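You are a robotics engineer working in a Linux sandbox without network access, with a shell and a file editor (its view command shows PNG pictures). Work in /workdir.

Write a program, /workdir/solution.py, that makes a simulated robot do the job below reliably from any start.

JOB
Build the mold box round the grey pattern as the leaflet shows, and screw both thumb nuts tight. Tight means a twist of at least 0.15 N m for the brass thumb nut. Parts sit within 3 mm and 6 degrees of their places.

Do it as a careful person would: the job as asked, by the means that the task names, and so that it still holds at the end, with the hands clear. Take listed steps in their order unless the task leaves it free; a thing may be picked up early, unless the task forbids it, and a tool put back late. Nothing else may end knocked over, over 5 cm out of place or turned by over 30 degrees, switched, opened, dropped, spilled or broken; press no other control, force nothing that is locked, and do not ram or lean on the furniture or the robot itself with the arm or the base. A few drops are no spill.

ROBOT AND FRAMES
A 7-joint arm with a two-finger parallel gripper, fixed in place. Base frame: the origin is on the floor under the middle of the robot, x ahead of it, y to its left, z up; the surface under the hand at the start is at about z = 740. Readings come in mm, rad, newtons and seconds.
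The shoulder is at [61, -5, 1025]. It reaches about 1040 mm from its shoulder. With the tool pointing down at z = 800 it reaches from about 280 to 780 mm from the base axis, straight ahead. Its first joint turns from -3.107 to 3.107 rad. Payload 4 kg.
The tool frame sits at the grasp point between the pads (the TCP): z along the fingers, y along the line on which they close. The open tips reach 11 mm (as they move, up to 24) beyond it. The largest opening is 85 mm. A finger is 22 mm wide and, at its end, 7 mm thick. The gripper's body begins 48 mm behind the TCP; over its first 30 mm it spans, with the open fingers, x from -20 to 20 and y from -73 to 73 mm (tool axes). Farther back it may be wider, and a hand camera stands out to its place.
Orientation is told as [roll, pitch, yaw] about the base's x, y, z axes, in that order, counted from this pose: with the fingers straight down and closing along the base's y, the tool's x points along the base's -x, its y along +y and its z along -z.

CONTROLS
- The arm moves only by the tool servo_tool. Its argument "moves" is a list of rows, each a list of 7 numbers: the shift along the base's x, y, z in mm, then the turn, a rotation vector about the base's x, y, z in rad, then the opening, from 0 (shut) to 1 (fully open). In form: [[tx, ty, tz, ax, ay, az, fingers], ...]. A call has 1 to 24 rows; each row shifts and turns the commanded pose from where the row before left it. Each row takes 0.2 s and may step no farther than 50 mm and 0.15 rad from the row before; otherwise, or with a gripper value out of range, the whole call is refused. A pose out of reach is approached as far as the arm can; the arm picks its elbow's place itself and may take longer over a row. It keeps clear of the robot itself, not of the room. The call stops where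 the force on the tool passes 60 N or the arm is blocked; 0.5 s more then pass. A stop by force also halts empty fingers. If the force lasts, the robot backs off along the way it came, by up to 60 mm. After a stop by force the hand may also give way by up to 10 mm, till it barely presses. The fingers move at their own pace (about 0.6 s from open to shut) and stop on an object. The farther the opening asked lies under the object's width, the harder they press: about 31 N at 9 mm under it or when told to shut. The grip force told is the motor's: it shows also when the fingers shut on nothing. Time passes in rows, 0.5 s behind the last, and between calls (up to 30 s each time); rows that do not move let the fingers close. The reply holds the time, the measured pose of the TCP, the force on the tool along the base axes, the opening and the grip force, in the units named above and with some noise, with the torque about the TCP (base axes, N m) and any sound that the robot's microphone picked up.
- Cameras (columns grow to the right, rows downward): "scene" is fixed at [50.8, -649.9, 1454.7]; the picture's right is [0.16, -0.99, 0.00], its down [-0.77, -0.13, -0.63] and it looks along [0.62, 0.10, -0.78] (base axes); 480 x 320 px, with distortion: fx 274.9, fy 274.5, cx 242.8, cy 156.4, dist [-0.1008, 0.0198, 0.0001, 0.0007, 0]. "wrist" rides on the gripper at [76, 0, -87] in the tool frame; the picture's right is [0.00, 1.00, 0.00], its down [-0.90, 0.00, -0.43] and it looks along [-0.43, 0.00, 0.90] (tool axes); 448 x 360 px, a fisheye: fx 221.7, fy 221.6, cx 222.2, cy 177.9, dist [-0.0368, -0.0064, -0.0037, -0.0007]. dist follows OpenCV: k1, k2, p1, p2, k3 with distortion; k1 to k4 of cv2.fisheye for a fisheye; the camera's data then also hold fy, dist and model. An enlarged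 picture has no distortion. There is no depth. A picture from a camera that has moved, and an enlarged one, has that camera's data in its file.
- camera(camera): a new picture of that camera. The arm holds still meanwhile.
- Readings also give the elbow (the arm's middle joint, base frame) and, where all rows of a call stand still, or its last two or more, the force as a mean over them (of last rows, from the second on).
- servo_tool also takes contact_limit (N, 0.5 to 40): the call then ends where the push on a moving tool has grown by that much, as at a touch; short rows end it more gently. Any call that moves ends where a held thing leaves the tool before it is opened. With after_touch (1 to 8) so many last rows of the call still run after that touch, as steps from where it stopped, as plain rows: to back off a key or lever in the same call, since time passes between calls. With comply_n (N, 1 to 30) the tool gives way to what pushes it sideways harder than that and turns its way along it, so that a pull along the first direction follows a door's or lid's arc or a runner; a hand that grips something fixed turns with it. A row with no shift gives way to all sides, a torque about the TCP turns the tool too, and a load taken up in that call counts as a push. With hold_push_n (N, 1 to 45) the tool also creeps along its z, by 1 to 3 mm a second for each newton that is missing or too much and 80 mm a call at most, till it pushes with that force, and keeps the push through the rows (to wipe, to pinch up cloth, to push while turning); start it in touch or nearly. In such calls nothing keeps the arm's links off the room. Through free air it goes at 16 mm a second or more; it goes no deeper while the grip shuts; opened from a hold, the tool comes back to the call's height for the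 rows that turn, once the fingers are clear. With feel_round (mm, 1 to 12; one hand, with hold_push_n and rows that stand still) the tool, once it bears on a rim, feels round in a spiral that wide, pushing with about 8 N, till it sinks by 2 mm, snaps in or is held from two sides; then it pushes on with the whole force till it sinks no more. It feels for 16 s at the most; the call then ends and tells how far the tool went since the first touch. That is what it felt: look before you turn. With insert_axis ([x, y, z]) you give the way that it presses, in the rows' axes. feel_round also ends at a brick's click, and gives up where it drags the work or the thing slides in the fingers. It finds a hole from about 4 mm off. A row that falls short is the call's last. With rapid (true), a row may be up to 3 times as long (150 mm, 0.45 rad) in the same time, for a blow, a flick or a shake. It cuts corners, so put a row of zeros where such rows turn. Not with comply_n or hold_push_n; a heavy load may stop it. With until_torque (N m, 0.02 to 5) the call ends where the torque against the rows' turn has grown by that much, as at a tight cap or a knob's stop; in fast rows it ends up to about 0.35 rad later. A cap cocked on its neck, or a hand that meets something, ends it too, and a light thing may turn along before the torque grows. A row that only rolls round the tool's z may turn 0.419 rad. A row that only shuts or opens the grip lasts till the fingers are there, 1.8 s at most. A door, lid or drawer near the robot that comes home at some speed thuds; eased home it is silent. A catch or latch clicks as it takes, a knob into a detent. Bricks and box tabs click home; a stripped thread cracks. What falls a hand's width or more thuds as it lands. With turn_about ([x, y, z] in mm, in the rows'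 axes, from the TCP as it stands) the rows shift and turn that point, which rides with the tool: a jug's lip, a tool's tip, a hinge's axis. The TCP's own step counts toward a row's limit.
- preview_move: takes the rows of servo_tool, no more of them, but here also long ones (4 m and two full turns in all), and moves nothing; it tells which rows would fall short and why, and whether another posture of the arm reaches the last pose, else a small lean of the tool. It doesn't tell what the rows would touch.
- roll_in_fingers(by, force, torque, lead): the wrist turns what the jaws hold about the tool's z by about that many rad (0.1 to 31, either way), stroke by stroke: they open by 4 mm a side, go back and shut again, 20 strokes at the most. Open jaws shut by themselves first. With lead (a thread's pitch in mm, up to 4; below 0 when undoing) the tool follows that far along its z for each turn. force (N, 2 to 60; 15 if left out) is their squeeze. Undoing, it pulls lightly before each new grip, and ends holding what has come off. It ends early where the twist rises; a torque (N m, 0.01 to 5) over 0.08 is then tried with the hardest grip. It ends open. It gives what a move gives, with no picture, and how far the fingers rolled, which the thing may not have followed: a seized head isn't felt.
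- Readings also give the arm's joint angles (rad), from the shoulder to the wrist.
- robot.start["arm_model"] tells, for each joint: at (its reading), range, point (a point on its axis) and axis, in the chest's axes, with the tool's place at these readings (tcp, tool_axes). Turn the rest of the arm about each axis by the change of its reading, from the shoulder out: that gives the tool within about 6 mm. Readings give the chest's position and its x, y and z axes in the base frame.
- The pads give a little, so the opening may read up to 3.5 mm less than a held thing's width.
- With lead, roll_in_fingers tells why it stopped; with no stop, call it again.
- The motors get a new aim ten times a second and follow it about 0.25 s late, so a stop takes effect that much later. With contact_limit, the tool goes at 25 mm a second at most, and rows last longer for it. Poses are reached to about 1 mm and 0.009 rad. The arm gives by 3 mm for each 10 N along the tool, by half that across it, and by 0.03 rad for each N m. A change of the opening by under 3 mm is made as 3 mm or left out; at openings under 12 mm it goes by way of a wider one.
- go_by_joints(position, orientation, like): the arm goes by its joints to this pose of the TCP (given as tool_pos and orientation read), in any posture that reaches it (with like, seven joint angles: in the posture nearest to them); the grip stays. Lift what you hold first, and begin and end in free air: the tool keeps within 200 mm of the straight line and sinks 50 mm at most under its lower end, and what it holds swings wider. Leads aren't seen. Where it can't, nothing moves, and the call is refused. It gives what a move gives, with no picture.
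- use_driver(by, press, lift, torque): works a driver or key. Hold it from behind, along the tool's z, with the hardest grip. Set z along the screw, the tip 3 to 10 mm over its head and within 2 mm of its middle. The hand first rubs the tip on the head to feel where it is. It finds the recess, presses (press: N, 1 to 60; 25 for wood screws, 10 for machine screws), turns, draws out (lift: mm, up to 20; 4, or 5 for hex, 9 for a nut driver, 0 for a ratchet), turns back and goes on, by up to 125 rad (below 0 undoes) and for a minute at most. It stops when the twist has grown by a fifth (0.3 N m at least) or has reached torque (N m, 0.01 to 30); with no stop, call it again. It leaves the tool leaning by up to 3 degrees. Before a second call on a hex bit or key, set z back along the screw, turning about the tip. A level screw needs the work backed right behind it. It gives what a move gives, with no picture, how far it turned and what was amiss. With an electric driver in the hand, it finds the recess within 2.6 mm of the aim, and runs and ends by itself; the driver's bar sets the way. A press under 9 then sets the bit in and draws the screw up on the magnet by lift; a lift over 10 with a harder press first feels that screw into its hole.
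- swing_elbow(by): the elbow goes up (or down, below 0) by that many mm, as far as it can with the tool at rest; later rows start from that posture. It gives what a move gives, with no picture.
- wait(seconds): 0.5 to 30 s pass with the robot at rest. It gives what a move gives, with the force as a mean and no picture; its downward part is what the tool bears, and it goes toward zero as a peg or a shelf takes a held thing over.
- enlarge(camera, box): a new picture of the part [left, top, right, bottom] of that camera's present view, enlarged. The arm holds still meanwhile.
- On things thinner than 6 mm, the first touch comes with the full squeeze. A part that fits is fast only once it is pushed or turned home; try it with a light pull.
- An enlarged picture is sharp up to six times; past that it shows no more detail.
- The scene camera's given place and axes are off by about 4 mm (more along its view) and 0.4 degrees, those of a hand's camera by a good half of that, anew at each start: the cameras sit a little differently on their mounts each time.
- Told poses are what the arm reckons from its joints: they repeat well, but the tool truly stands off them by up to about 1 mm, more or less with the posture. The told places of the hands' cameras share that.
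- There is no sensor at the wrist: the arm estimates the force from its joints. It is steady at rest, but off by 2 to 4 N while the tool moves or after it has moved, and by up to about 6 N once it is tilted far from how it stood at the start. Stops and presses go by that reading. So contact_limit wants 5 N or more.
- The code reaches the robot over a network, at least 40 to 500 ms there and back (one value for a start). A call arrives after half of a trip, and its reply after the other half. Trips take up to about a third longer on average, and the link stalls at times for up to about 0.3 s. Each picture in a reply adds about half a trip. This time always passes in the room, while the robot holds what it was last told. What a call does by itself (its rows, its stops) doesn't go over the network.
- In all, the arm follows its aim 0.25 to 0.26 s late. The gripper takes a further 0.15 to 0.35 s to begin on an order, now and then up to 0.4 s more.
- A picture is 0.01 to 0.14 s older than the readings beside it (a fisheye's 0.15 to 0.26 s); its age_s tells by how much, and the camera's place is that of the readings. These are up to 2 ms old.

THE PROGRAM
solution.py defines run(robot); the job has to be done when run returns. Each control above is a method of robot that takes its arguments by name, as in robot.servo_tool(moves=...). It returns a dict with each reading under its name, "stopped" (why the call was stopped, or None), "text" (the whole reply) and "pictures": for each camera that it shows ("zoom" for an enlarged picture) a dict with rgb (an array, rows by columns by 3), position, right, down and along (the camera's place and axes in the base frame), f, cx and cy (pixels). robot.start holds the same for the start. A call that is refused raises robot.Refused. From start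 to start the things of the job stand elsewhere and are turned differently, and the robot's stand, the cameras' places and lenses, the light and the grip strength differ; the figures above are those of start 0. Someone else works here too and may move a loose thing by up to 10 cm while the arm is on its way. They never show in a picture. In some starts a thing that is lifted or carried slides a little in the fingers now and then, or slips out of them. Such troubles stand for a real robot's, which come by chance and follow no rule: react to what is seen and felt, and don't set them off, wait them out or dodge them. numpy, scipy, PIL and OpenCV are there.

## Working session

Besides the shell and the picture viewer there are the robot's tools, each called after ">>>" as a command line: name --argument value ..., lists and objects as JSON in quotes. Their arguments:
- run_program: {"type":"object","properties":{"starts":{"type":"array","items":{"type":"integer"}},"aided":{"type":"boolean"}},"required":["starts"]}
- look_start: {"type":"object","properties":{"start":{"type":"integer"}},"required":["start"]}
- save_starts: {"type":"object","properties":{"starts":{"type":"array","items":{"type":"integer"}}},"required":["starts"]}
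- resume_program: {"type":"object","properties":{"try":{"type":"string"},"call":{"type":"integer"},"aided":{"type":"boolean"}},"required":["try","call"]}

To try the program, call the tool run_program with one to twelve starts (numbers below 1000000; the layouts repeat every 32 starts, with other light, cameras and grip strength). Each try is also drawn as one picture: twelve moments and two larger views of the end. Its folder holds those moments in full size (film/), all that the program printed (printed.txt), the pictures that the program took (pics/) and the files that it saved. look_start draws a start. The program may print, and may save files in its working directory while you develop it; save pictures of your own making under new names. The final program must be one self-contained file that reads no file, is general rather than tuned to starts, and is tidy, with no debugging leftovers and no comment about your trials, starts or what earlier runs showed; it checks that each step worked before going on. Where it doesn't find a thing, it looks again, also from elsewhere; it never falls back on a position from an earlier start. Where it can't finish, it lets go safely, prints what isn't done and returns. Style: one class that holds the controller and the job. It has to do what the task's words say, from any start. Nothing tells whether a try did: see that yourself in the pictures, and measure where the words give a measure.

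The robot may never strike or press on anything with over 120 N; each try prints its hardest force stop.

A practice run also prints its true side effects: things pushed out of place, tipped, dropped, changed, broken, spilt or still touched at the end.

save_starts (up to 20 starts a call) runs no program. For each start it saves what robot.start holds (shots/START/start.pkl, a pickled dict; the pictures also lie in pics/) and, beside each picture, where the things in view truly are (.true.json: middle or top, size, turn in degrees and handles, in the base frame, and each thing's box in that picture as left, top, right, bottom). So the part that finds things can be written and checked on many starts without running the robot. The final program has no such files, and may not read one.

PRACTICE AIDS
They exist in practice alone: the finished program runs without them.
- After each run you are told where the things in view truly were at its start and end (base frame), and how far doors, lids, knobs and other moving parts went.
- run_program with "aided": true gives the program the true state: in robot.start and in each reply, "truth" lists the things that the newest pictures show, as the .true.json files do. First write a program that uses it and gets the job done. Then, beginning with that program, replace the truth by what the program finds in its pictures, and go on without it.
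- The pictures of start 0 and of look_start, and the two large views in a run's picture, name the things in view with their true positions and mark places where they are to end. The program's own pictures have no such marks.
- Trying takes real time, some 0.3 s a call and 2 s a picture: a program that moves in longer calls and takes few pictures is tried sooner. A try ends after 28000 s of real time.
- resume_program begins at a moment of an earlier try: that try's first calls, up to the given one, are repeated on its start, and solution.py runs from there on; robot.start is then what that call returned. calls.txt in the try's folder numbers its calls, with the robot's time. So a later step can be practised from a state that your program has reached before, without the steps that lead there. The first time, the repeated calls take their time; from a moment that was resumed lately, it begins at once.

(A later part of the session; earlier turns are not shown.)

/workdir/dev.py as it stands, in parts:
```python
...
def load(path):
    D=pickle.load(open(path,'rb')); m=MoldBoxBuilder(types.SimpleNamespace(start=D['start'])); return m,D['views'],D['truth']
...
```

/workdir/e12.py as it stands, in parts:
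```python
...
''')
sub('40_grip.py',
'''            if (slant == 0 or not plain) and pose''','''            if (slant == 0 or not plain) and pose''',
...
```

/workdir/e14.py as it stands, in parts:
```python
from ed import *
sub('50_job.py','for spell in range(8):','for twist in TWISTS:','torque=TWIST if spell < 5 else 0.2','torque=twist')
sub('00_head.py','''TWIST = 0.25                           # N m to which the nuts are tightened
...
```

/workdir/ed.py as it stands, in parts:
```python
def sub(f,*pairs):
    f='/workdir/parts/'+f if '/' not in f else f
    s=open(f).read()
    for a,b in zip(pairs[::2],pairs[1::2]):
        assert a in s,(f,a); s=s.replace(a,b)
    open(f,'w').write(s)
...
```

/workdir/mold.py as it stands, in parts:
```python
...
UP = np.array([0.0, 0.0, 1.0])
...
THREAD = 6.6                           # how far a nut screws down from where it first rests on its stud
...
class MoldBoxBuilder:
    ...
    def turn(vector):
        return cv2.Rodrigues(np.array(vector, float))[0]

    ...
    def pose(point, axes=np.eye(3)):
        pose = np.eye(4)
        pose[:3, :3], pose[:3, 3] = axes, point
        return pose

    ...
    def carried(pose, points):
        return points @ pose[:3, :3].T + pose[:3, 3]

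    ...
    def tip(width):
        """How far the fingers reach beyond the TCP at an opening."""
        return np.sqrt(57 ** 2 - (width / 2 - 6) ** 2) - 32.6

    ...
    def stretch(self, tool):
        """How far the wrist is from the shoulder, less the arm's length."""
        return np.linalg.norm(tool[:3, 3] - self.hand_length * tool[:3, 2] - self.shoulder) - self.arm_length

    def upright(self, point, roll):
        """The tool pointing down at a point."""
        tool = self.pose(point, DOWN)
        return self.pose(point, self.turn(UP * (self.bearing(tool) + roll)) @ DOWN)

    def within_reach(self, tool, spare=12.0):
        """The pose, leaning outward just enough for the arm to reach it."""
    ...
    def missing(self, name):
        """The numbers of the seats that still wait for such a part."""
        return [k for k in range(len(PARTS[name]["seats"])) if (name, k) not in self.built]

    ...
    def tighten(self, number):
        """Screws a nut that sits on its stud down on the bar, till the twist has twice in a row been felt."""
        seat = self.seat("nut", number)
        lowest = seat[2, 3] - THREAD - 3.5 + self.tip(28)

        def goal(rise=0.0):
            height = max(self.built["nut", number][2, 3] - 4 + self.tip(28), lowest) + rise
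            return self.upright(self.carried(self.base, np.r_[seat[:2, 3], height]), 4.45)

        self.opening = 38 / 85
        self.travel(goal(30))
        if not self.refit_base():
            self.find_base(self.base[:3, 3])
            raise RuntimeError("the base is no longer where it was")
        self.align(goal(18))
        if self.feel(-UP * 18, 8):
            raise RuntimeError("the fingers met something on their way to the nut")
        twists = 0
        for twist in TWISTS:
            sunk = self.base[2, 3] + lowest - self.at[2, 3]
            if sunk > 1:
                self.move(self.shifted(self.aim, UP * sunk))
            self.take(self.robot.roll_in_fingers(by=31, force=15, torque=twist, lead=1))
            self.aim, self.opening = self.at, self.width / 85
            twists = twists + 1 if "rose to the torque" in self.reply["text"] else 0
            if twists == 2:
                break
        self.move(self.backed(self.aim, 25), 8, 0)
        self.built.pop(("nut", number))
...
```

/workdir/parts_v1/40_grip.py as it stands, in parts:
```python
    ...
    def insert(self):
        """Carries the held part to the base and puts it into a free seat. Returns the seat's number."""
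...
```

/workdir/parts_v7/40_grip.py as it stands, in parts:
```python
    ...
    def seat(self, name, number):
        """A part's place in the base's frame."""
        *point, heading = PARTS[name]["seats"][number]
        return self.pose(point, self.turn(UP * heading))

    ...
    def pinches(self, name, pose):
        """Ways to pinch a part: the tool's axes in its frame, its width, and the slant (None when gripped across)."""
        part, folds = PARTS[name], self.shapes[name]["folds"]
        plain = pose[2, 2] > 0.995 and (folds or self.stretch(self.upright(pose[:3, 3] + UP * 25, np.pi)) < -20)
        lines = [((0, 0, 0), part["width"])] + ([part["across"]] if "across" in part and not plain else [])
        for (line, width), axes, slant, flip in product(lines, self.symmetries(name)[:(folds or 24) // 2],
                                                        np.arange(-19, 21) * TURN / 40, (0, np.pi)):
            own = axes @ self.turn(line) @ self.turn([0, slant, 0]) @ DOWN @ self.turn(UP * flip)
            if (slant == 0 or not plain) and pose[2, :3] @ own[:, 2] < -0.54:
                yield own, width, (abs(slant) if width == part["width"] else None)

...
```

```bash
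cd /workdir; cat parts/30_find.py; cat tracer.py; cat dev_solution.py; cat faults.py | head -80
```

```text
    # ------------------------------------------------------------------ what stands where

    def fixed_things(self):
        """Name and pose of the base, what is built on it, and the racks."""
        if self.base is None:
            return []
        built = [(name, self.base @ seat) for (name, _), seat in self.built.items()]
        return [("base", self.base)] + built + self.fixtures

    def rack_under(self, name, pose):
        """The rack in which a wall at this pose stands, as a list of one or none."""
        racked = "wall" in name and pose[2, 2] > 0.99 and abs(pose[2, 3] - self.table - BOARD - 22) < 4 and (
            not self.racked or any(self.apart(pose, first)[0] < 12 for first in self.racked))
        return [("rack", self.shifted(pose, -UP * 19))] * bool(racked)

    def missing(self, name):
        """The numbers of the seats that still wait for such a part."""
        return [k for k in range(len(PARTS[name]["seats"])) if (name, k) not in self.built]

    def obstacles(self, but=None):
        """Name and pose of all that stands on the table, except the loose part at a pose."""
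        things = self.fixed_things()
        for name, poses in self.loose.items():
            count = len(self.missing(name)) - bool(self.held and self.held[0] == name)
            for pose in poses[:count]:
                if but is None or np.linalg.norm((pose - but)[:2, 3]) > 18:
                    things += [(name, pose)] + self.rack_under(name, pose)
        return things + [("leaflet", self.leaflet())]

    def gap(self, shape, pose, things, least=15.0):
        """About how far a shape stands clear of things, if that is less than a given distance."""
        for name, place in things:
            for a, at_a, b, at_b in ((shape, pose, self.shapes[name], place), (self.shapes[name], place, shape, pose)):
                local = self.carried(np.linalg.inv(at_b) @ at_a, a["edges"][:, 0])
                local = local[((local > b["corners"].min(0) - least) & (local < b["corners"].max(0) + least)).all(1)]
                for planes in b["hulls"] if len(local) else ():
                    least = min(least, (local @ planes[:, :3].T + planes[:, 3]).max(1).min())
        return least

    def vacant(self, name, pose):
        """Whether a loose thing can be at this pose: not inside the base or its built-in like, or behind the board."""
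        if name not in PARTS or self.board is None:
            return True
        if (pose - self.leaflet())[:3, 3] @ self.leaflet()[:3, 1] > -15:
            return False
        if not self.over_base(pose[:3, 3]):
            return True
        if "wall" in name and self.gap(self.shapes[name], pose, [("base", self.base)]) < -6.5:
            return False
        return pose[2, 3] > self.base[2, 3] + 1 and all(
            np.linalg.norm((pose - place)[:3, 3]) > 10 for other, place in self.fixed_things() if other == name)

    def near_roll(self, rolls):
        """Of these places of the last joint, the one that is soonest reached."""
        return min(rolls, key=lambda roll: abs(roll - np.pi - self.reply["joint angles"][6]))

    def vivid_spot(self):
        """The place near the hand round which the first pictures show the most small blue and orange things."""
        grid = np.c_[(np.indices((240, 240)).T.reshape(-1, 2) - 120) * 7.0 + self.shoulder[:2],
                     np.full(240 * 240, self.table + 25)]
        reachable = (abs(np.linalg.norm((grid - self.shoulder)[:, :2], axis=1) - 590) < 150) & (
            np.linalg.norm((grid - self.at[:3, 3])[:, :2], axis=1) < 700)
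        votes = 0
        for picture in self.robot.start["pictures"].values():
            view = dict(picture, eye=self.told(picture))
            light, ratios = self.chroma(view)
            ratios = ratios.astype(np.float32)
            odd = (ratios - cv2.GaussianBlur(ratios, (0, 0), 14)) * (light > 4.2)[..., None]
            vivid = np.dstack([odd.sum(2) < -0.45, odd.min(2) > 0.15]).astype(np.float32)
            ahead = self.unit(grid - view["eye"][:3, 3]) @ view["eye"][:3, 2] > 0.4
            pixels = np.where((ahead & reachable)[:, None], self.project(view, grid), -9).astype(np.float32)
            votes = votes + cv2.remap(vivid, pixels.reshape(240, 240, 2), None, cv2.INTER_LINEAR)
        votes = (cv2.GaussianBlur(votes, (0, 0), 26) + 1e-4).prod(2).ravel()
        return grid[(votes * reachable).argmax()]

    def place_base(self, pose):
        """Notes that the base stands on the board, about at this pose."""
        heading = np.arctan2(pose[1, 0], pose[0, 0])
        self.base = self.pose([*pose[:2, 3], self.table + BOARD + 16], self.turn(UP * heading))

    def find_base(self, around):
        """Looks for the base from high up, round a place and to either side of it, and from nearer when in doubt."""
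        out = self.unit((around - self.shoulder) * [1, 1, 0])
        for point in [around] + [np.r_[(self.shoulder + self.turn(UP * swing) @ out * 600)[:2], self.table + 25]
                                 for swing in (0, 0.4, -0.4, 0.8, -0.8, 1.2, -1.2)]:
            roll = self.near_roll([TURN / 4, TURN * 3 / 4])
            found = self.spot(self.look_at(point, 300, 420, roll, 0.14), "base", point, 270)
            pose, merit = found[0] if found else (None, 0)
            if 0.25 < merit <= 0.5 and np.linalg.norm((pose[:3, 3] - self.shoulder)[:2]) < 730:
                view = self.look_at(pose[:3, 3], 125, 260, roll)
                pose, merit = self.fit([view], "base", pose, [8, 8, 4, 0.01, 0.01, 0.05], 8)
            if merit > 0.5:
                if self.base is not None and pose[:3, 0] @ self.base[:3, 0] < 0:
                    pose = pose @ self.nudge([0, 0, 0, 0, 0, np.pi])
                self.place_base(pose)
                return
        raise RuntimeError("the base is nowhere to be seen")

    def calibrate(self):
        """Finds the base, how the camera sits on the hand, its colour cast and, by a touch, the table's height."""
        self.straighten()
        self.find_base(self.vivid_spot() if self.base is None else self.base[:3, 3])
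        rolls = np.array([1, 2, 3]) * TURN / 4
        rolls = rolls if self.near_roll(rolls[::2]) < np.pi else rolls[::-1]
        views = [self.look_at(self.base[:3, 3], 115, 250, roll) for roll in rolls]
        singles = [self.fit([view], "base", self.base, [8, 8, 4, 0.01, 0.01, 0.05], 8)[0] for view in views]
        rough = self.pose(np.mean(singles, 0)[:3, 3], self.base[:3, :3])
        screens = [self.screens(view, "base", rough) for view in views]

        def solve(pose, height_slack):
            def scenes(x):
                place = pose @ self.nudge(x[:6])
                return [(dict(view, eye=self.eye(view["tool"], x[6:])), self.shapes["base"], place, hide)
                        for view, hide in zip(views, screens)]

            x, scores = self.adjust(scenes, [5, 5, height_slack, 0.002, 0.002, 0.05, 3, 3, 4, 0.005, 0.005, 0.005],
                                    (12, 8, 5, 3, 2, 2))
            if scores.min() < 0.5:
                raise RuntimeError("the pictures of the base do not agree")
            self.base, self.mount = pose @ self.nudge(x[:6]), x[6:]

        solve(rough, 5)
        heading = np.arctan2(self.base[1, 0], self.base[0, 0])
        tools = [self.pose(self.base[:3, 3] + UP * (self.tip(0) + 8), self.turn(UP * (heading + k * np.pi)) @ DOWN)
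                 for k in range(2)]
        self.opening = 0.0
        self.travel(self.within_reach(min(tools, key=lambda tool: abs(self.roll(tool) - np.pi))))
        if not self.feel(-UP * 24, step=1.5):
            raise RuntimeError("the base was not felt")
        height = self.at[2, 3] - self.tip(0) + 4.25
        self.move(self.within_reach(self.shifted(self.aim, UP * 80)), 40, 0)
        self.opening = 1.0
        solve(self.shifted(self.base, UP * (height - self.base[2, 3])), 0.05)
        self.table = height - 16 - BOARD
        beside = self.carried(self.base, np.concatenate([self.ring(90) * [120, 95, 0] * k for k in (1, 1.1)]) - UP * 16)
        self.cast = self.cast + np.median(np.concatenate([
            self.sampled(view, self.chroma(view)[1], beside) for view in views]), 0) - COLOURS["brown"][1][0]
        self.calibrated = True

    def sampled(self, view, values, points):
        """A picture's values at those of the points that it shows."""
        pixels = self.project(view, points)
        u, v = pixels[((pixels > 0) & (pixels < np.array(values.shape[1::-1]) - 1)).all(1)].round().astype(int).T
        return values[v, u]

    def find_board(self, views):
        """Fits the board's rectangle to the brown in the views, and then to its edges."""
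        cells = (np.indices((260, 260)).T.reshape(-1, 2) - 130) * 5.0
        grid = np.c_[cells + self.base[:2, 3], np.full(len(cells), self.table + BOARD)]
        brown = 0
        for view in views:
            like = self.likeness(view, "brown") - self.likeness(view, "grey")
            pixels = self.project(view, grid).astype(np.float32).reshape(260, 260, 2)
            brown = brown + cv2.remap(like.astype(np.float32), pixels, None, cv2.INTER_LINEAR)
        ways = []
        for degrees in range(180):
            turning = cv2.getRotationMatrix2D((130, 130), degrees, 1)
            turned = cv2.warpAffine(np.clip(brown, -0.3, 0.3), turning, (260, 260))
            sums = cv2.blur(turned, (153, 67), borderType=cv2.BORDER_CONSTANT)
            ways.append((sums.max(), degrees, sums.argmax()))
        _, degrees, cell = max(ways)
        axes = self.turn(UP * np.radians(degrees))
        rough = self.pose(np.r_[self.base[:2, 3], self.table + BOARD] + axes[:, :2] @ cells[cell], axes)
        x, _ = self.adjust(lambda x: [(view, self.shapes["board"], rough @ self.nudge([*x[:2], 0, 0, 0, x[2]]), ())
                                      for view in views], [10, 10, 0.03], (16, 12, 8, 4, 2))
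        self.board = rough @ self.nudge([*x[:2], 0, 0, 0, x[2]])

    def survey(self, names, shift=0.0):
        """Looks over the whole working area and lists where these parts seem to lie."""
        middle = self.base[:3, 3] if self.board is None else self.board[:3, 3]
        out = self.unit((middle - self.shoulder) * [1, 1, 0])
        roll = self.near_roll([TURN / 4, TURN * 3 / 4]) + shift
        points = [np.r_[middle[:2], self.table + 12] + out * (x - 30 * (self.board is not None)) + np.cross(UP, out) * y
                  for x, y in ((-170, -240), (-170, 0), (-170, 240), (70, 240), (70, 0), (70, -240))]
        views = [self.look_at(point, 180, 370, roll, 0.14) for point in points]
        first = self.board is None
        if first:
            self.find_board(views)
        for name in names:
            found = [item for view, point in zip(views, points) for item in self.spot(view, name, point, 200)]
            self.loose[name] = self.distinct(name, [(pose, merit) for pose, merit in found
                                                    if name in self.astray or not self.over_base(pose[:3, 3])])
        if first:
            self.racked = self.loose["blue wall"] + self.loose["orange wall"]
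            holders = [item for view, point in zip(views, points) for item in self.spot(view, "holder", point, 200)]
            self.fixtures += [("holder", pose) for pose in self.distinct("holder", holders)[:1]]

    def distinct(self, name, found):
        """The likely ones of the fitted poses, the best first, each thing only once."""
        kept = []
        for pose, merit in sorted(found, key=lambda item: -item[1]):
            if merit <= 0.35 or len(kept) == 5:
                break
            gap = self.gap(self.shapes[name], pose, [(name, other) for other in kept])
            if gap > (14 if "wall" in name else -2) and all(np.linalg.norm((pose - at)[:2, 3]) > 20 for at in kept):
                kept.append(pose)
        return kept

    def close_look(self, name, pose, taken):
        """A picture of a part from nearby and from the side, and from another side than those already taken."""
        def cost(roll):
            side = self.upright(pose[:3, 3], roll)[:3, 0]
            endwise = "wall" in name and abs(side @ pose[:3, 0]) > 0.5
            return (abs(roll - np.pi - self.reply["joint angles"][6]) + 99 * endwise
                    + 20 * sum(max(0, side @ view["tool"][:3, 0] - 0.2) ** 0.5 for view in taken))

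        roll = min(np.arange(0.8, TURN - 0.7, 0.2), key=cost)
        return self.look_at(pose[:3, 3], self.shapes[name]["radius"] + 42, 215, roll, 0.42)

    def refit_base(self):
        """Corrects the base's pose from a new picture. Tells whether it was about where it was thought to be."""
        view = self.picture(self.carried(self.base, self.shapes["base"]["corners"][4:8]), 12)
        pose, merit = max((self.fit([view], "base", self.base, [reach, reach, 0.15, 0.001, 0.001, 0.01 * reach], reach)
                           for reach in (1.5, 5, 10)), key=lambda item: item[1])
        if merit > 0.45:
            self.place_base(pose)
        return merit > 0.45

    def readings(self, name, guess, views, earlier):
        """The poses about a guess that suit the views, with their merits, the best first."""
        on_base = self.over_base(guess[:3, 3])
        foot = self.pose(UP * self.shapes[name]["corners"][:, 2].min())
        seeds = [guess @ foot @ self.nudge([0, 0, z, roll, pitch, 0]) @ np.linalg.inv(foot) for z, roll, pitch in (
            (0, 0, 0), (4, 0, 0), (-4, 0, 0), (2, 0, 0.04), (2, 0, -0.04),
            (0, 0.1, 0), (0, -0.1, 0), (0, 0.28, 0), (0, -0.28, 0))]
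        seats = [self.seated_like(name, number, guess) for number in self.missing(name) if on_base]
        seeds += [seat @ foot @ self.nudge([0, 0, 0, roll, 0, 0]) @ np.linalg.inv(foot) for seat in seats
                  for roll in ((0, 0.29, -0.29) if "wall" in name else (0,)) if self.apart(seat, guess)[0] < 20]
        seeds += [pose for pose, _ in earlier[:4]]
        slack = [2, 2, 2, 0.06, 0.06, 0.03] if on_base else self.slack(name)
        found = [self.fit(views, name, seed, slack) for seed in seeds]
        if not on_base or max(merit for _, merit in found) < 0.5:
            found += [self.fit(views, name, seed, self.slack(name), 3)
                      for seed, _ in self.spot(views[-1], name, guess[:3, 3], 27, True)[:4]]
        best = max(found, key=lambda item: item[1])[0]
        lookalikes = [[along, 0, 0, 0, 0, 0] for along in (4, -4, 9, -9) if self.shapes[name]["folds"] == 2]
        lookalikes += [[0, 0, 5, np.pi, 0, 0]] * (name == "nut")
        found += [self.fit(views, name, best @ self.nudge(change), slack) for change in lookalikes]
        return sorted(((pose, merit - 0.05 * np.clip(self.sunk(name, pose) - 2, 0, 3)) for pose, merit in found
                       if self.vacant(name, pose)), key=lambda item: -item[1])

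    def sunk(self, name, pose):
        """How far a part at this pose would be inside what it rests on."""
        middle = pose[:3, 3]
        floors = [min(self.ground(middle + aside) for aside in self.ring(4) * 6) - 4 * self.over_base(middle)]
        floors += [height for height in self.ledges(middle) if name == "nut" and height < middle[2]]
        return max(floors) - self.carried(pose, self.shapes[name]["corners"])[:, 2].min()

    def examine(self, name, guess):
        """The pose of the part that lies about at the guess, from two close pictures, and those; or None."""
        taken, views, found = [], [], []
        while len(views) < 2:
            if len(taken) - len(views) > (self.over_base(guess[:3, 3]) or len(views)):
                return None
            taken.append(self.close_look(name, guess, taken))
            if self.over_base(guess[:3, 3]) and not views:
                place = np.linalg.inv(self.base) @ guess
                if not self.refit_base():
                    self.find_base(self.base[:3, 3])
                    return self.examine(name, self.base @ place) if self.refit_base() else None
                guess = self.base @ place
            better = self.readings(name, guess, views + taken[-1:], found)
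            if better and better[0][1] > (0.33, 0.45)[len(views)]:
                views, found, guess = views + taken[-1:], better, better[0][0]
            elif views and found[0][1] < 0.45:
                views = taken[-1:]
        if self.over_base(guess[:3, 3]):
            base, merit = self.fit(views, "base", self.base, [2, 2, 2, 0.001, 0.001, 0.02])
            if merit > 0.45:
                self.place_base(base)
                guess = self.shifted(guess, UP * (self.base - base)[2, 3])
            return guess, views
        resting, merit = self.fit(views, name, self.settled(name, guess), [2, 2, 2, 0.002, 0.002, 0.05], axes=np.eye(3))
        flat = self.settled(name, resting)
        if merit > found[0][1] - 0.05 and abs((flat - resting)[2, 3]) < 2.5:
            return flat, views
        return (guess, views) if self.borne(name, guess) else None

    def borne(self, name, pose):
        """Whether a part at this pose rests on something, as a real one must."""
        lowest = self.carried(pose, self.shapes[name]["corners"])[:, 2].min()
        things = self.obstacles(pose) + [("board", self.board)]
        return abs(lowest - self.table) < 4 or (lowest > self.table and self.gap(self.shapes[name], pose, things) < 4)

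    def seated_like(self, name, number, pose):
        """Of the poses that a part can have in a seat, the nearest to this one."""
        seat = self.base @ self.seat(name, number)
        ways = [seat @ self.pose(0, axes) for axes in self.symmetries(name)]
        return min(ways, key=lambda way: self.apart(way, pose)[1])

    def settled(self, name, pose):
        """The pose that a part takes when it sinks flat on the ground."""
        planes = ConvexHull(self.shapes[name]["corners"]).equations
        *normal, offset = planes[np.argmin(planes[:, :3] @ pose[2, :3])]
        return self.pose([*pose[:2, 3], self.ground(pose[:3, 3]) - offset],
                         self.between(pose[:3, :3] @ normal, -UP) @ pose[:3, :3])

    def find(self, name):
        """The pose of a loose part of this kind, and the pictures that show it."""
        for shift in (None, 0.0, 0.7, -0.7):
            if shift is not None:
                self.astray.add(name)
                self.survey([other for other in PARTS if self.missing(other)], shift)
            for looks in range(5):
                if not self.loose[name]:
                    break
                guess = self.loose[name].pop(0)
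                seen = self.examine(name, guess)
                if seen:
                    self.note(name, seen[0])
                    return seen
                if looks == 0:
                    middle = np.r_[guess[:2, 3], self.table + 12]
                    view = self.look_at(middle, 150 + self.shapes[name]["radius"], 340, self.near_roll([2, 4.3]), 0.14)
                    self.loose[name][:0] = self.distinct(name, self.spot(view, name, middle, 140))[:2]
        raise RuntimeError(f"the {name} is nowhere to be seen")

    def note(self, name, pose):
        """Notes that a part lies at a pose, and so nothing else does."""
        for other, poses in self.loose.items():
            poses[:] = [place for place in poses if np.linalg.norm((place - pose)[:2, 3]) > 22]
        self.loose[name].insert(0, pose)

    def along_its_number(self, pose, views):
        """The pattern's pose, turned by sixths so that its x runs along the number on it."""
        cells = (np.indices((100, 100)).T.reshape(-1, 2) - 49.5) * 0.42
        spread = 0
        for view in views:
            pixels = self.project(view, self.carried(pose, np.c_[cells, np.full(len(cells), 8.5)]))
            pixels = pixels.astype(np.float32).reshape(100, 100, 2)
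            face = cv2.remap(self.tones(view)[..., 0], pixels, None, cv2.INTER_LINEAR)
            relief = abs(face - cv2.GaussianBlur(face, (0, 0), 2)).ravel() * (np.hypot(*cells.T) < 20)
            spread = spread + (relief > np.percentile(relief, 94)) @ (cells @ self.ring(6)[:3, :2].T) ** 2
        return pose @ self.nudge([0, 0, 0, 0, 0, spread.argmax() * TURN / 6])
"""dev only: logging subclass"""
import sys,time,pickle,copy,traceback,types; sys.path.insert(0,'/workdir')
import numpy as np, cv2
np.set_printoptions(precision=2,suppress=True,linewidth=220)
SKIP=('log','robot','shapes','hands','reply','ups','T')
def make(Base):
  class T(Base):
    def __init__(s,robot,resume=None):
        s.log=open('log.txt','w',buffering=1); s.nv=0; s.calls=0; s.T=robot.start.get('truth'); s.fits=[]
        outer=s
        if resume: D=pickle.load(open(resume,'rb'))
        class R:
            def __getattr__(_,k):
                if k=='start' and resume: return D['start']
                f=getattr(robot,k)
                if not callable(f) or k=='Refused': return f
                def g(**kw):
                    outer.calls+=1; r=f(**kw)
                    if k=='enlarge': outer.T=r.get('truth')
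                    if k=='preview_move' and 'every row is in reach' in r['text']: pass
                    elif k=='servo_tool' and r.get('stopped') and 'feel_round' not in kw:
                        outer.p('  stop',r['stopped'][8:60] if 'as was asked' not in r['stopped'] else 'touch',r.get('tool_pos'),r.get('force'))
                    elif k not in('servo_tool','enlarge') or 'feel_round' in kw or 'out of reach' in r['text']:
                        outer.p('  <%s>'%k,[l[:170] for l in r['text'].split('\n') if l and not l.startswith(('t:','force','ft_t','mean f','tool_pos','orient','joint','elbow','chest','grip_'))],r.get('tool_pos'))
                    return r
                return g
        super().__init__(R())
        pickle.dump(dict(start=s.robot.start),open('start.pkl','wb'))
        if resume:
            s.__dict__.update(D['state']); s.take(robot.start); s.calibrated=True; s.nv=0; s.calls=0
    def p(s,*a): print('%4d %4.0f'%(s.calls,getattr(s,'reply',{}).get('t',0)),*a,file=s.log)
    def ps(s,P):
        if P is None: return None
        return '%s t%.1f y%.1f'%(P[:3,3].round(1),np.degrees(np.arccos(np.clip(P[2,2],-1,1))),np.degrees(np.arctan2(P[1,0],P[0,0])))
    def err(s,n,P,axes=None):
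        c=[t for t in s.T or [] if all(w in t['name'] for w in n.split())]
        if not c: return ''
        t=min(c,key=lambda t:np.linalg.norm(t['centre']-P[:3,3])); e=P[:3,3]-t['centre']+[0,0,24*(n=='base')]
        f=360/(s.shapes[n]['folds'] or 1e9)
        return 'ERR %s y%.1f tilt %s'%(e if axes is None else e@axes,(np.degrees(np.arctan2(P[1,0],P[0,0]))-t['yaw']+f/2)%f-f/2,t['tilt'])
    def picture(s,*a):
        v=super().picture(*a); s.nv+=1; v['id']=s.nv
        pickle.dump(dict(view=dict(v,truth=s.T),state=s.state()),open('v%03d.pkl'%s.nv,'wb')); return v
    def state(s): return copy.deepcopy({k:getattr(s,k) for k in s.__dict__ if k not in SKIP})
    def snap(s,tag):
        pickle.dump(dict(state=s.state(),start=s.robot.start),open('state_%d_%s.pkl'%(s.calls,tag.replace(' ','_')),'wb'))
    def find_base(s,a): super().find_base(a); s.p('find_base',a.round(),s.ps(s.base))
    def calibrate(s): super().calibrate(); s.p('calibrated',s.ps(s.base),'table %.2f'%s.table,s.mount*[1,1,1,1e3,1e3,1e3],s.cast,s.err('base',s.base))
    def survey(s,*a): super().survey(*a); s.p('survey',{k:[P[:2,3].round().astype(int).tolist() for P in v[:3]] for k,v in s.loose.items()})
    def build_in(s,n): s.snap(n); s.p('=== build',n,time.strftime('%H:%M:%S')); super().build_in(n)
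    def tighten(s,n): s.snap('tighten%d'%n); s.p('=== tighten',n); super().tighten(n)
    def examine(s,n,g):
        t=time.process_time(); r=super().examine(n,g); t='%.0fs'%(time.process_time()-t)
        if not r: s.p('examine FAILED',n,s.nv,g[:3,3].round(),'%.2f'%max(s.fits[-8:]),t)
        else: s.p('examine',n,[v['id'] for v in r[1]],'onbase '+s.ps(np.linalg.inv(s.base)@r[0]) if s.over_base(r[0][:3,3]) else s.ps(r[0]),'%.2f'%s.fit(r[1],n,r[0],[.01]*3+[1e-4]*3)[1],s.err(n,r[0]),t)
        return r
    def plan_stroke(s,n,P):
        s.quiet=True; r=super().plan_stroke(n,P); s.quiet=False; s.p('stroke',r[0],*([s.ps(r[1]),r[2],s.ps(r[3]),r[4:]] if len(r)>1 else [])); return r
    def plan_grip(s,n,P):
        t=time.process_time(); r=super().plan_grip(n,P)
        if getattr(s,'quiet',0): return r
        if r[0]==np.inf: s.p('plan NONE',s.ps(P)); return r
        g=np.linalg.inv(r[1])@P
        s.p('plan %.2f'%r[0],s.ps(r[1]),'roll %.2f str %.0f'%(s.roll(r[1]),s.stretch(r[1])),r[2],r[3],bool(r[4]),'grip',s.ps(g),'%.1fs'%(time.process_time()-t)); return r
    def pick(s,*a): r=super().pick(*a); s.p('picked w',s.width,s.ps(s.held[1])); return r
    def fit(s,*a,**k): r=super().fit(*a,**k); s.fits.append(r[1]); del s.fits[:-130]; return r
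    def refit_grip(s):
        try: return super().refit_grip()
        finally: s.p('grip',s.nv,s.held[1][:3,3],'ax',s.held[1][:2,2].round(3)*1000,'%.2f'%max(s.fits[-125:]),s.err(s.held[0],s.at@s.held[1],s.at[:3,:3]))
    def refit_base(s): r=super().refit_base(); s.p('base',s.nv,s.base[:2,3].round(2),'%.2f'%np.degrees(np.arctan2(s.base[1,0],s.base[0,0])),'%.2f'%max(s.fits[-3:]),s.err('base',s.base,s.at[:3,:3])); return r
    def align(s,g): c=s.calls; super().align(g); s.p('align',(s.calls-c)//2,(s.at-g)[:3,3],'%.1f mrad'%(1e3*s.apart(s.at,g)[1]),'roll %.2f str %.0f'%(s.roll(g),s.stretch(g)))
    def lower(s,g): r=super().lower(g); s.p('lower',r,s.held[0],(s.at-s.over(g))[:3,3]); return r
    def choose_rest(s,*a): t=time.process_time(); r=super().choose_rest(*a); s.p('rest at',s.ps(r),'%.1fs'%(time.process_time()-t)); return r
    def draw_out(s,n,P): s.p('draw_out',n); super().draw_out(n,P); s.p('drawn to',s.ps(s.loose[n][0]))
    def recover(s): s.p('recover'); super().recover()
    def run(s):
        import mold
        mold.print=lambda *a:(s.p('!!!',*a),print(*a))
        try: super().run()
        except Exception: s.p('CRASH',traceback.format_exc()); print('CRASH')
  return T
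import sys; sys.path.insert(0,'/workdir')
from mold import MoldBoxBuilder
import tracer
def run(robot):
    tracer.make(MoldBoxBuilder)(robot).run()
"""dev only: drops parts on purpose"""
import numpy as np, zlib
from mold import *
def make(T,P,slide=0.15):
  class F(T):
    def __init__(s,*a):
        super().__init__(*a); s.rng=np.random.default_rng(zlib.crc32(s.robot.start['pictures']['wrist']['rgb'].tobytes())); s.todo={k for k,p in P.items() if s.rng.random()<p}; s.p('FAULTS',s.todo)
    def insert(s):
        n=s.held[0]; R=s.rng
        if n in s.todo and (len(s.missing(n))==1 or R.random()<.5):
            s.todo.discard(n)
            s.move(s.within_reach(s.shifted(s.aim,UP*12),3),4)
            for k in range(200):
                p=s.at[:3,3]+np.r_[R.uniform(-15,15,2),R.uniform(5,55)]; tilt=R.uniform(0,.3)
                ax=s.at[:3,0]*R.choice([-1,1]) if n in('blue wall','orange wall','bar') else s.ring(1,R.uniform(0,7))[0]
                g=s.within_reach(s.pose(p,s.turn(ax*tilt)@s.at[:3,:3]))
                if s.posture_cost(g)<9 and s.gap(s.hand(60),g,s.obstacles())>6 and s.gap(s.shapes[n],g@s.held[1],s.obstacles())>4 and s.carried(g@s.held[1],s.shapes[n]['corners'])[:,2].min()>s.table+20: break
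            else: return super().insert()
            s.follow(s.line(g,8),2); s.p('FAULT drop',n,s.ps(g)); s.fingers(s.width+16); s.follow(s.line(s.within_reach(s.shifted(s.aim,UP*50))),1); s.fingers(0); s.check_held()
        elif R.random()<slide:
            d=[R.choice([0,1])*R.uniform(-3,3),0,-R.uniform(2,6.5)]; s.held=(n,s.shifted(s.held[1],d)); s.p('FAULT slide',n,np.round(d,1))
        super().insert()
  return F
```

```bash
cd /workdir; cat parts/07_shapes.py; sed -n 1,5p runs/029_start17/calls.txt; sed -n 330,372p runs/029_start17/calls.txt | cut -c1-220
```

```text
    # ------------------------------------------------------------------ shapes

    def prism(self, polygon, heights, scales=(1, 1), spacing=3.0, axes=np.eye(3), centre=(0, 0, 0), rims=(0, 1, 2)):
        """A body's edges (point, direction, the two faces' normals), skin (point, normal) and hull (planes)."""
        flat = np.array(polygon, float)[:, :2]
        loops = [np.c_[flat * scale, np.full(len(flat), z)] @ axes.T + centre for z, scale in zip(heights, scales)]
        sides = [self.unit(np.cross(np.roll(low, -1, 0) - low, high - low)) for low, high in zip(loops, loops[1:])]
        faces = [np.tile(-axes[:, 2], (len(flat), 1)), *sides, np.tile(axes[:, 2], (len(flat), 1))]
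        lines = [line for low, high, side in zip(loops, loops[1:], sides)
                 for line in zip(low, high, side, np.roll(side, 1, 0))]
        lines += [line for k, loop in enumerate(loops) if k in rims
                  for line in zip(loop, np.roll(loop, -1, 0), faces[k], faces[k + 1])]
        edges, skin = [], []
        for a, b, n, m in lines:
            count = max(1, round(np.linalg.norm(b - a) / spacing))
            for point in a + (b - a) * (np.arange(count)[:, None] + 0.5) / count:
                edges.append((point, self.unit(b - a), n, m))
                if n @ m < SHARP:
                    skin += [(point - 1.6 * self.unit(q - p * (p @ q)), p) for p, q in ((n, m), (m, n))]
        corners = np.concatenate(loops)
        planes = np.unique(ConvexHull(corners).equations.round(6), axis=0)
        return dict(edges=np.array(edges), skin=np.array(skin), hulls=[planes], corners=corners)

    def block(self, length, width, *heights, **options):
        outline = np.array([[1, 1], [-1, 1], [-1, -1], [1, -1]]) * [length / 2, width / 2]
        return self.prism(outline, heights, **options)

    def disc(self, radius, *heights, **options):
        return self.prism(self.ring(32 if radius > 10 else 16) * radius, heights, **options)

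    @staticmethod
    def mouth(body, end=1):
        """The upper (end 1) or lower (end -1) rim of a body, as the mouth of a hole."""
        edges = body["edges"][(end * body["edges"][:, 2:, 2] > 0.9).any(1)]
        edges[:, 2:, :2] *= -1
        return dict(edges=edges, skin=body["skin"][:0], hulls=[], corners=body["corners"][:0])

    @staticmethod
    def joined(*pieces, **facts):
        shape = {key: np.concatenate([piece[key] for piece in pieces]) for key in ("edges", "skin", "corners")}
        shape["hulls"] = [hull for piece in pieces for hull in piece["hulls"]]
        shape["radius"] = np.linalg.norm(shape["corners"], axis=1).max()
        return dict(shape, **facts)

    def wall(self, length, thickness, slot, sign, colour):
        """A wall along x with two slots, open upward (sign 1) or downward (sign -1)."""
        half, end = 21.85, length / 2 - slot - 3.15
        outline = [(-length / 2, half), (-length / 2, -half), (length / 2, -half), (length / 2, half)]
        for x in (slot, -slot):
            side = [(4.65, half), (3.15, half - 1.5), (3.15, -0.7)]
            outline += [(x + u, z) for u, z in side] + [(x - u, z) for u, z in side[::-1]]
        body = self.prism(outline, (-thickness / 2, thickness / 2), spacing=2, axes=self.turn([sign * TURN / 4, 0, 0]))
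        filling = [self.block(length, thickness, *sorted((-half * sign, -0.7 * sign))),
                   self.block(2 * slot - 6.3, thickness, -half, half)]
        filling += [self.block(end, thickness, -half, half, centre=(x * (length - end) / 2, 0, 0)) for x in (-1, 1)]
        return self.joined(dict(body, hulls=self.joined(*filling)["hulls"]), colour=colour, folds=2)

    def bar(self):
        """The clamp bar; its end holes can be seen through."""
        holes = [self.disc(radius, -5, 5, centre=(x, 0, 0)) for x, radius in ((-STUD, 3.55), (0, 6.6), (STUD, 3.55))]
        filling = [self.block(170, 8.3, -5, 5, centre=(0, y, 0)) for y in (-7.7, 7.7)]
        filling += [self.block(length, 23.7, -5, 5, centre=(x, 0, 0))
                    for x, length in ((-80.3, 9.4), (0, 136.8), (80.3, 9.4))]
        body = dict(self.block(170, 23.7, -5, 5, spacing=4), hulls=self.joined(*filling)["hulls"])
        return self.joined(body, *map(self.mouth, holes), self.mouth(holes[0], -1), self.mouth(holes[2], -1),
                           colour="black", folds=2)

    def make_shapes(self):
        """The things of the job, each about its middle; the base and the board about the middle of their tops."""
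        hollows = [self.block(113.4, 6.3, -4, 0, centre=(0, y, 0), spacing=7) for y in (-38, 38)]
        hollows += [self.block(6.3, 107.4, -4, 0, centre=(x, 0, 0), spacing=7) for x in (-41, 41)]
        hollows += [self.prism(self.ring(6) * 29.04, (-4, 0), spacing=6)]
        studs = [self.disc(*size, centre=(x, 0, 0), rims=[1], spacing=6)
                 for x in (-STUD, STUD) for size in ((7, 0, 40.4), (3, 40.4, 63.5))]
        return {
            "board": self.joined(self.block(760, 330, -BOARD, 0, spacing=12, rims=[1]), colour="brown", folds=2),
            "base": self.joined(self.block(176, 128, -16, 0, rims=[1]), *studs, *map(self.mouth, hollows),
                                colour=None, folds=2),
            "pattern": self.joined(self.prism(self.ring(6) * 27.9, (-8, 8.3), (1, 0.99)), colour="grey", folds=6),
            "blue wall": self.wall(112, 4.55, 41.1, 1, "blue"),
            "orange wall": self.wall(105.7, 4.75, 38, -1, "orange"),
            "bar": self.bar(),
            "nut": self.joined(self.disc(14.1, -2, 7), self.disc(7.5, -7, -2, rims=[0]),
                               self.mouth(self.disc(3.4, -7, 7)), colour="brass", folds=0),
            "cone": self.joined(self.disc(18, -6, 8, 18, scales=(0.5, 1, 1)), self.disc(6, -17, -6, rims=[0]),
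                                self.mouth(self.disc(16, 0, 18)), colour="grey", folds=0),
            "leaflet": self.joined(self.block(900, 40, 0, 400, spacing=60, axes=self.turn([-0.5, 0, 0]))),
            "rack": self.joined(self.block(120, 14, -3, 3), colour="wood", folds=2),
            "holder": self.joined(self.block(24, 24, -5, 5), self.mouth(self.block(13, 13, 0, 5)),
                                  colour="wood", folds=4),
        }

    @staticmethod
    def tip(width):
        """How far the fingers reach beyond the TCP at an opening."""
        return np.sqrt(57 ** 2 - (width / 2 - 6) ** 2) - 32.6

    def hand(self, width):
        """The gripper's shape at an opening, in the tool's frame; its last hull is the camera."""
        width = round(width)
        if width not in self.hands:
            y, z, pieces = width / 2, self.tip(width), []
            for side in (1, -1):
                axes = np.array([[0, 0, side], [side, 0, 0], [0, 1, 0]])
                for half, outline in ((11, [(y, z), (y, z - 38), (y + 15, z - 38), (y + 8, z - 19), (y + 7.5, z)]),
                                      (14, [(y + 3, z - 38), (y + 3, z - 52), (y + 33, z - 58), (y + 33, z - 47),
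                                            (y + 15, z - 38)]),
                                      (20, [(y + 2, z - 41), (2, -83), (45, -90), (y + 33, z - 58)])):
                    pieces.append(self.prism(outline, (-half, half), axes=axes, spacing=3 if half < 12 else 6))
            pieces += [self.block(62, 90, -150, -72, spacing=9), self.disc(50, -330, -130, spacing=25),
                       self.block(26, 70, -150, -78, centre=(-44, 0, 0), spacing=9),
                       self.block(70, 60, -135, -78, centre=(66, 0, 0), spacing=9)]
            self.hands[width] = self.joined(*pieces)
        return self.hands[width]
1 0.9 s servo_tool
2 4.9 s go_by_joints
3 8.0 s servo_tool
4 8.1 s enlarge
5 13.0 s servo_tool
330 603.4 s servo_tool
331 605.2 s servo_tool
332 605.2 s enlarge
333 606.1 s servo_tool
334 609.1 s servo_tool
335 610.5 s servo_tool
336 611.5 s servo_tool
337 624.6 s servo_tool
338 626.2 s servo_tool
339 627.8 s servo_tool
340 629.1 s servo_tool
341 631.5 s servo_tool
342 631.7 s enlarge
343 635.6 s servo_tool
344 635.6 s enlarge
345 639.2 s servo_tool
346 639.2 s enlarge
347 640.1 s servo_tool
348 643.1 s servo_tool
349 644.5 s servo_tool
350 645.5 s servo_tool
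351 657.0 s servo_tool
352 658.6 s servo_tool
353 659.8 s servo_tool
354 661.0 s servo_tool
355 662.6 s servo_tool
356 662.6 s enlarge
357 666.7 s servo_tool
358 666.7 s enlarge
359 672.6 s servo_tool
360 672.7 s enlarge
361 673.6 s servo_tool
362 676.6 s servo_tool
363 678.0 s servo_tool
364 678.9 s servo_tool
365 688.5 s servo_tool
366 690.3 s servo_tool
367 691.6 s servo_tool
368 692.8 s servo_tool
369 694.6 s servo_tool
370 694.7 s enlarge
371 698.7 s servo_tool
372 698.8 s enlarge
```

```bash
cd /workdir; ls shots
```

```text
0
1
10
11
12
13
14
15
2
3
4
5
6
7
8
9
```

>>> save_starts --starts '[16,17,18,19,20,21,22,23,24,25,26,27,49,81,113]'

```text
shots/16: start.pkl, pics/000_scene.true.json, pics/000_wrist.true.json
shots/17: start.pkl, pics/000_scene.true.json, pics/000_wrist.true.json
shots/18: start.pkl, pics/000_scene.true.json, pics/000_wrist.true.json
shots/19: start.pkl, pics/000_scene.true.json, pics/000_wrist.true.json
shots/20: start.pkl, pics/000_scene.true.json, pics/000_wrist.true.json
shots/21: start.pkl, pics/000_scene.true.json, pics/000_wrist.true.json
shots/22: start.pkl, pics/000_scene.true.json, pics/000_wrist.true.json
shots/23: start.pkl, pics/000_scene.true.json, pics/000_wrist.true.json
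shots/24: start.pkl, pics/000_scene.true.json, pics/000_wrist.true.json
shots/25: start.pkl, pics/000_scene.true.json, pics/000_wrist.true.json
shots/26: start.pkl, pics/000_scene.true.json, pics/000_wrist.true.json
shots/27: start.pkl, pics/000_scene.true.json, pics/000_wrist.true.json
shots/49: start.pkl, pics/000_scene.true.json, pics/000_wrist.true.json
shots/81: start.pkl, pics/000_scene.true.json, pics/000_wrist.true.json
shots/113: start.pkl, pics/000_scene.true.json, pics/000_wrist.true.json
```

```bash
cd /workdir; cat > t33.py <<'E'
import pickle,json,numpy as np,types,sys
from mold import *
np.set_printoptions(precision=1,suppress=True,linewidth=200)
for s in list(range(28))+[49,81,113]:
    st=pickle.load(open(f'shots/{s}/start.pkl','rb'))
    b=MoldBoxBuilder(types.SimpleNamespace(start=st))
    T=json.load(open(f'shots/{s}/pics/000_scene.true.json'))
    T=T if isinstance(T,list) else T.get('things',T)
    t=[t for t in T if 'base' in t['name']][0]
    c=np.array(t['centre']); 
    base=b.pose([c[0],c[1],765],b.turn(UP*np.radians(t['yaw'])))
    out=[]
    for x in (72,-72):
        p=b.carried(base,np.array([x,0,0.]))
        out.append([b.stretch(b.upright(p+UP*z,np.pi)) for z in (57.4-3.5+b.tip(28), 64+2.5+b.tip(28)-6+11, 64-4+b.tip(28)+30)])
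    print(s,b.shoulder,c[:2],t['yaw'],'r %.0f'%np.linalg.norm((c-b.shoulder)[:2]),np.array(max(out)),'%.1f %.1f'%(b.arm_length,b.hand_length))
print(b.tip(28))
E
OMP_NUM_THREADS=1 python t33.py
```

```text
0 [  60.    0. 1025.] [ 465. -508.] -135.0 r 650 [-61.4 -57.8 -53.6] 735.1 309.5
1 [  60.2   -0.1 1024.8] [ 438. -452.] 66.0 r 589 [-98.2 -94.5 -90. ] 735.2 309.5
2 [  59.8    0.  1024.7] [638.  20.] -90.0 r 579 [-136.1 -132.1 -127.3] 735.3 309.5
3 [  59.8    0.1 1024.8] [  20. -638.] -180.0 r 639 [-74.9 -71.3 -67. ] 735.1 309.5
4 [  60.    0. 1025.] [  70. -638.] -180.0 r 638 [-79.5 -75.8 -71.5] 735.2 309.5
5 [  59.9   -0.1 1024.8] [ 395. -508.] -135.0 r 608 [-95.4 -91.7 -87.2] 735.1 309.5
6 [  60.    -0.2 1024.9] [  70. -638.] -180.0 r 638 [-79.6 -76.  -71.7] 735.2 309.5
7 [  60.     0.  1024.8] [ 395. -508.] -135.0 r 609 [-95.5 -91.7 -87.3] 735.3 309.5
8 [  60.     0.  1024.7] [ 430. -472.] -135.0 r 600 [-109.5 -105.6 -101.1] 735.2 309.5
9 [  60.1   -0.1 1024.9] [ 465. -437.] -135.0 r 596 [-119.3 -115.4 -110.8] 735.3 309.5
10 [  60.1    0.1 1025. ] [638. 120.] -90.0 r 590 [-113.1 -109.3 -104.7] 735.2 309.5
11 [  59.9    0.  1024.8] [ 465. -508.] -135.0 r 650 [-61.3 -57.7 -53.5] 735.1 309.5
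12 [  60.    -0.1 1024.7] [638. 120.] -90.0 r 590 [-112.9 -109.1 -104.5] 735.2 309.5
13 [  60.    0. 1025.] [ 430. -472.] -135.0 r 600 [-109.6 -105.8 -101.2] 735.2 309.5
14 [  60.     0.  1024.9] [ 501. -472.] -135.0 r 646 [-70.5 -66.9 -62.7] 735.2 309.5
15 [  59.8   -0.1 1024.7] [ 468. -408.] -136.0 r 577 [-138.6 -134.6 -129.8] 735.2 309.5
16 [  60.     0.2 1024.9] [638.  20.] -90.0 r 578 [-136.2 -132.2 -127.5] 735.2 309.5
17 [  60.     0.1 1024.8] [ 486. -501.] 117.0 r 658 [ 3.8  7.1 10.9] 735.2 309.5
18 [  60.1   -0.1 1024.6] [638.  20.] -90.0 r 578 [-136.2 -132.2 -127.5] 735.2 309.5
19 [  60.     0.1 1024.7] [  70. -638.] -180.0 r 638 [-79.3 -75.7 -71.4] 735.2 309.5
20 [  59.9   -0.2 1024.9] [ 465. -508.] -135.0 r 650 [-61.5 -58.  -53.8] 735.2 309.5
21 [  59.9    0.  1024.7] [ 488. -405.] -135.0 r 589 [-126.  -122.1 -117.5] 735.2 309.5
22 [  60.    -0.3 1024.8] [ 430. -472.] -135.0 r 600 [-109.8 -106.  -101.5] 735.3 309.5
23 [  59.9   -0.1 1024.8] [ 501. -402.] -135.0 r 597 [-117.6 -113.7 -109.1] 735.2 309.5
24 [  60.    -0.1 1024.9] [ 479. -414.] -135.0 r 589 [-127.9 -124.  -119.4] 735.2 309.5
25 [  59.9    0.  1025. ] [ 501. -472.] -135.0 r 646 [-70.5 -66.9 -62.7] 735.3 309.5
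26 [  59.9    0.1 1025. ] [683.  44.] -95.0 r 625 [-82.7 -79.1 -74.8] 735.2 309.5
27 [  59.8   -0.1 1024.9] [ 389. -458.] -31.0 r 564 [-91.8 -88.1 -83.7] 735.3 309.5
49 [  60.     0.  1024.8] [ 486. -501.] 117.0 r 658 [ 3.8  7.  10.9] 735.2 309.5
81 [  59.9    0.  1024.7] [ 486. -501.] 117.0 r 658 [ 3.7  6.9 10.7] 735.3 309.5
113 [  60.2    0.  1024.7] [ 486. -501.] 117.0 r 658 [ 3.6  6.9 10.7] 735.2 309.5
23.83580423808985
```

```bash
cd /workdir
cat > /tmp/e.py <<'E'
import sys; sys.path.insert(0,'/workdir')
from ed import *
sub('40_grip.py' if False else 'parts/40_grip.py',
'''        plain = pose[2, 2] > 0.995 and (folds or self.stretch(self.upright(pose[:3, 3] + UP * 25, np.pi)) < -20)
''',
'''        ends = [pose] + [self.base @ self.seat(name, number) for number in self.missing(name)]
        near = all(self.stretch(self.upright(end[:3, 3] + UP * 25, np.pi)) < -20 for end in ends)
        plain = pose[2, 2] > 0.995 and (folds or near)
''')
E
cat ed.py
```

```text
def sub(f,*pairs):
    f='/workdir/parts/'+f if '/' not in f else f
    s=open(f).read()
    for a,b in zip(pairs[::2],pairs[1::2]):
        assert a in s,(f,a); s=s.replace(a,b)
    open(f,'w').write(s)
def cut(f,a,b,new):
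    f='/workdir/parts/'+f
    s=open(f).read(); i=s.index(a); j=s.index(b,i+1) if b else len(s)
    open(f,'w').write(s[:i]+new+s[j:])
```

```bash
cd /workdir; python /tmp/e.py; cat > /tmp/e2.py <<'E'
import sys; sys.path.insert(0,'/workdir')
from ed import *
sub('50_job.py',
'''        lowest = seat[2, 3] - THREAD - 3.5 + self.tip(28)

        def goal(rise=0.0):
            height = max(self.built["nut", number][2, 3] - 4 + self.tip(28), lowest) + rise
            return self.upright(self.carried(self.base, np.r_[seat[:2, 3], height]), 4.45)
''',
'''        lowest, back = seat[2, 3] - THREAD + 2.5, self.tip(28) - 6

        def goal(rise=0.0):
            rim = self.carried(self.base, np.r_[seat[:2, 3], max(self.built["nut", number][2, 3] + 2, lowest) + rise])
            axes = self.within_reach(self.upright(rim + UP * back, 4.45), 6)[:3, :3]
            return self.pose(rim - axes[:, 2] * back, axes)
''',
'''            sunk = self.base[2, 3] + lowest - self.at[2, 3]
''',
'''            sunk = self.base[2, 3] + lowest + back - self.at[2, 3]
''')
E
python /tmp/e2.py; sh build.sh; cp dev_solution.py solution.py; awk 'length>120' mold.py; diff <(cat parts_v7/*.py) mold.py
```

```text
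1187c1187,1189
<         plain = pose[2, 2] > 0.995 and (folds or self.stretch(self.upright(pose[:3, 3] + UP * 25, np.pi)) < -20)
---
>         ends = [pose] + [self.base @ self.seat(name, number) for number in self.missing(name)]
>         near = all(self.stretch(self.upright(end[:3, 3] + UP * 25, np.pi)) < -20 for end in ends)
>         plain = pose[2, 2] > 0.995 and (folds or near)
1598c1600
<         lowest = seat[2, 3] - THREAD - 3.5 + self.tip(28)
---
>         lowest, back = seat[2, 3] - THREAD + 2.5, self.tip(28) - 6
1601,1602c1603,1605
<             height = max(self.built["nut", number][2, 3] - 4 + self.tip(28), lowest) + rise
<             return self.upright(self.carried(self.base, np.r_[seat[:2, 3], height]), 4.45)
---
>             rim = self.carried(self.base, np.r_[seat[:2, 3], max(self.built["nut", number][2, 3] + 2, lowest) + rise])
>             axes = self.within_reach(self.upright(rim + UP * back, 4.45), 6)[:3, :3]
>             return self.pose(rim - axes[:, 2] * back, axes)
1614c1617
<             sunk = self.base[2, 3] + lowest - self.at[2, 3]
---
>             sunk = self.base[2, 3] + lowest + back - self.at[2, 3]
```

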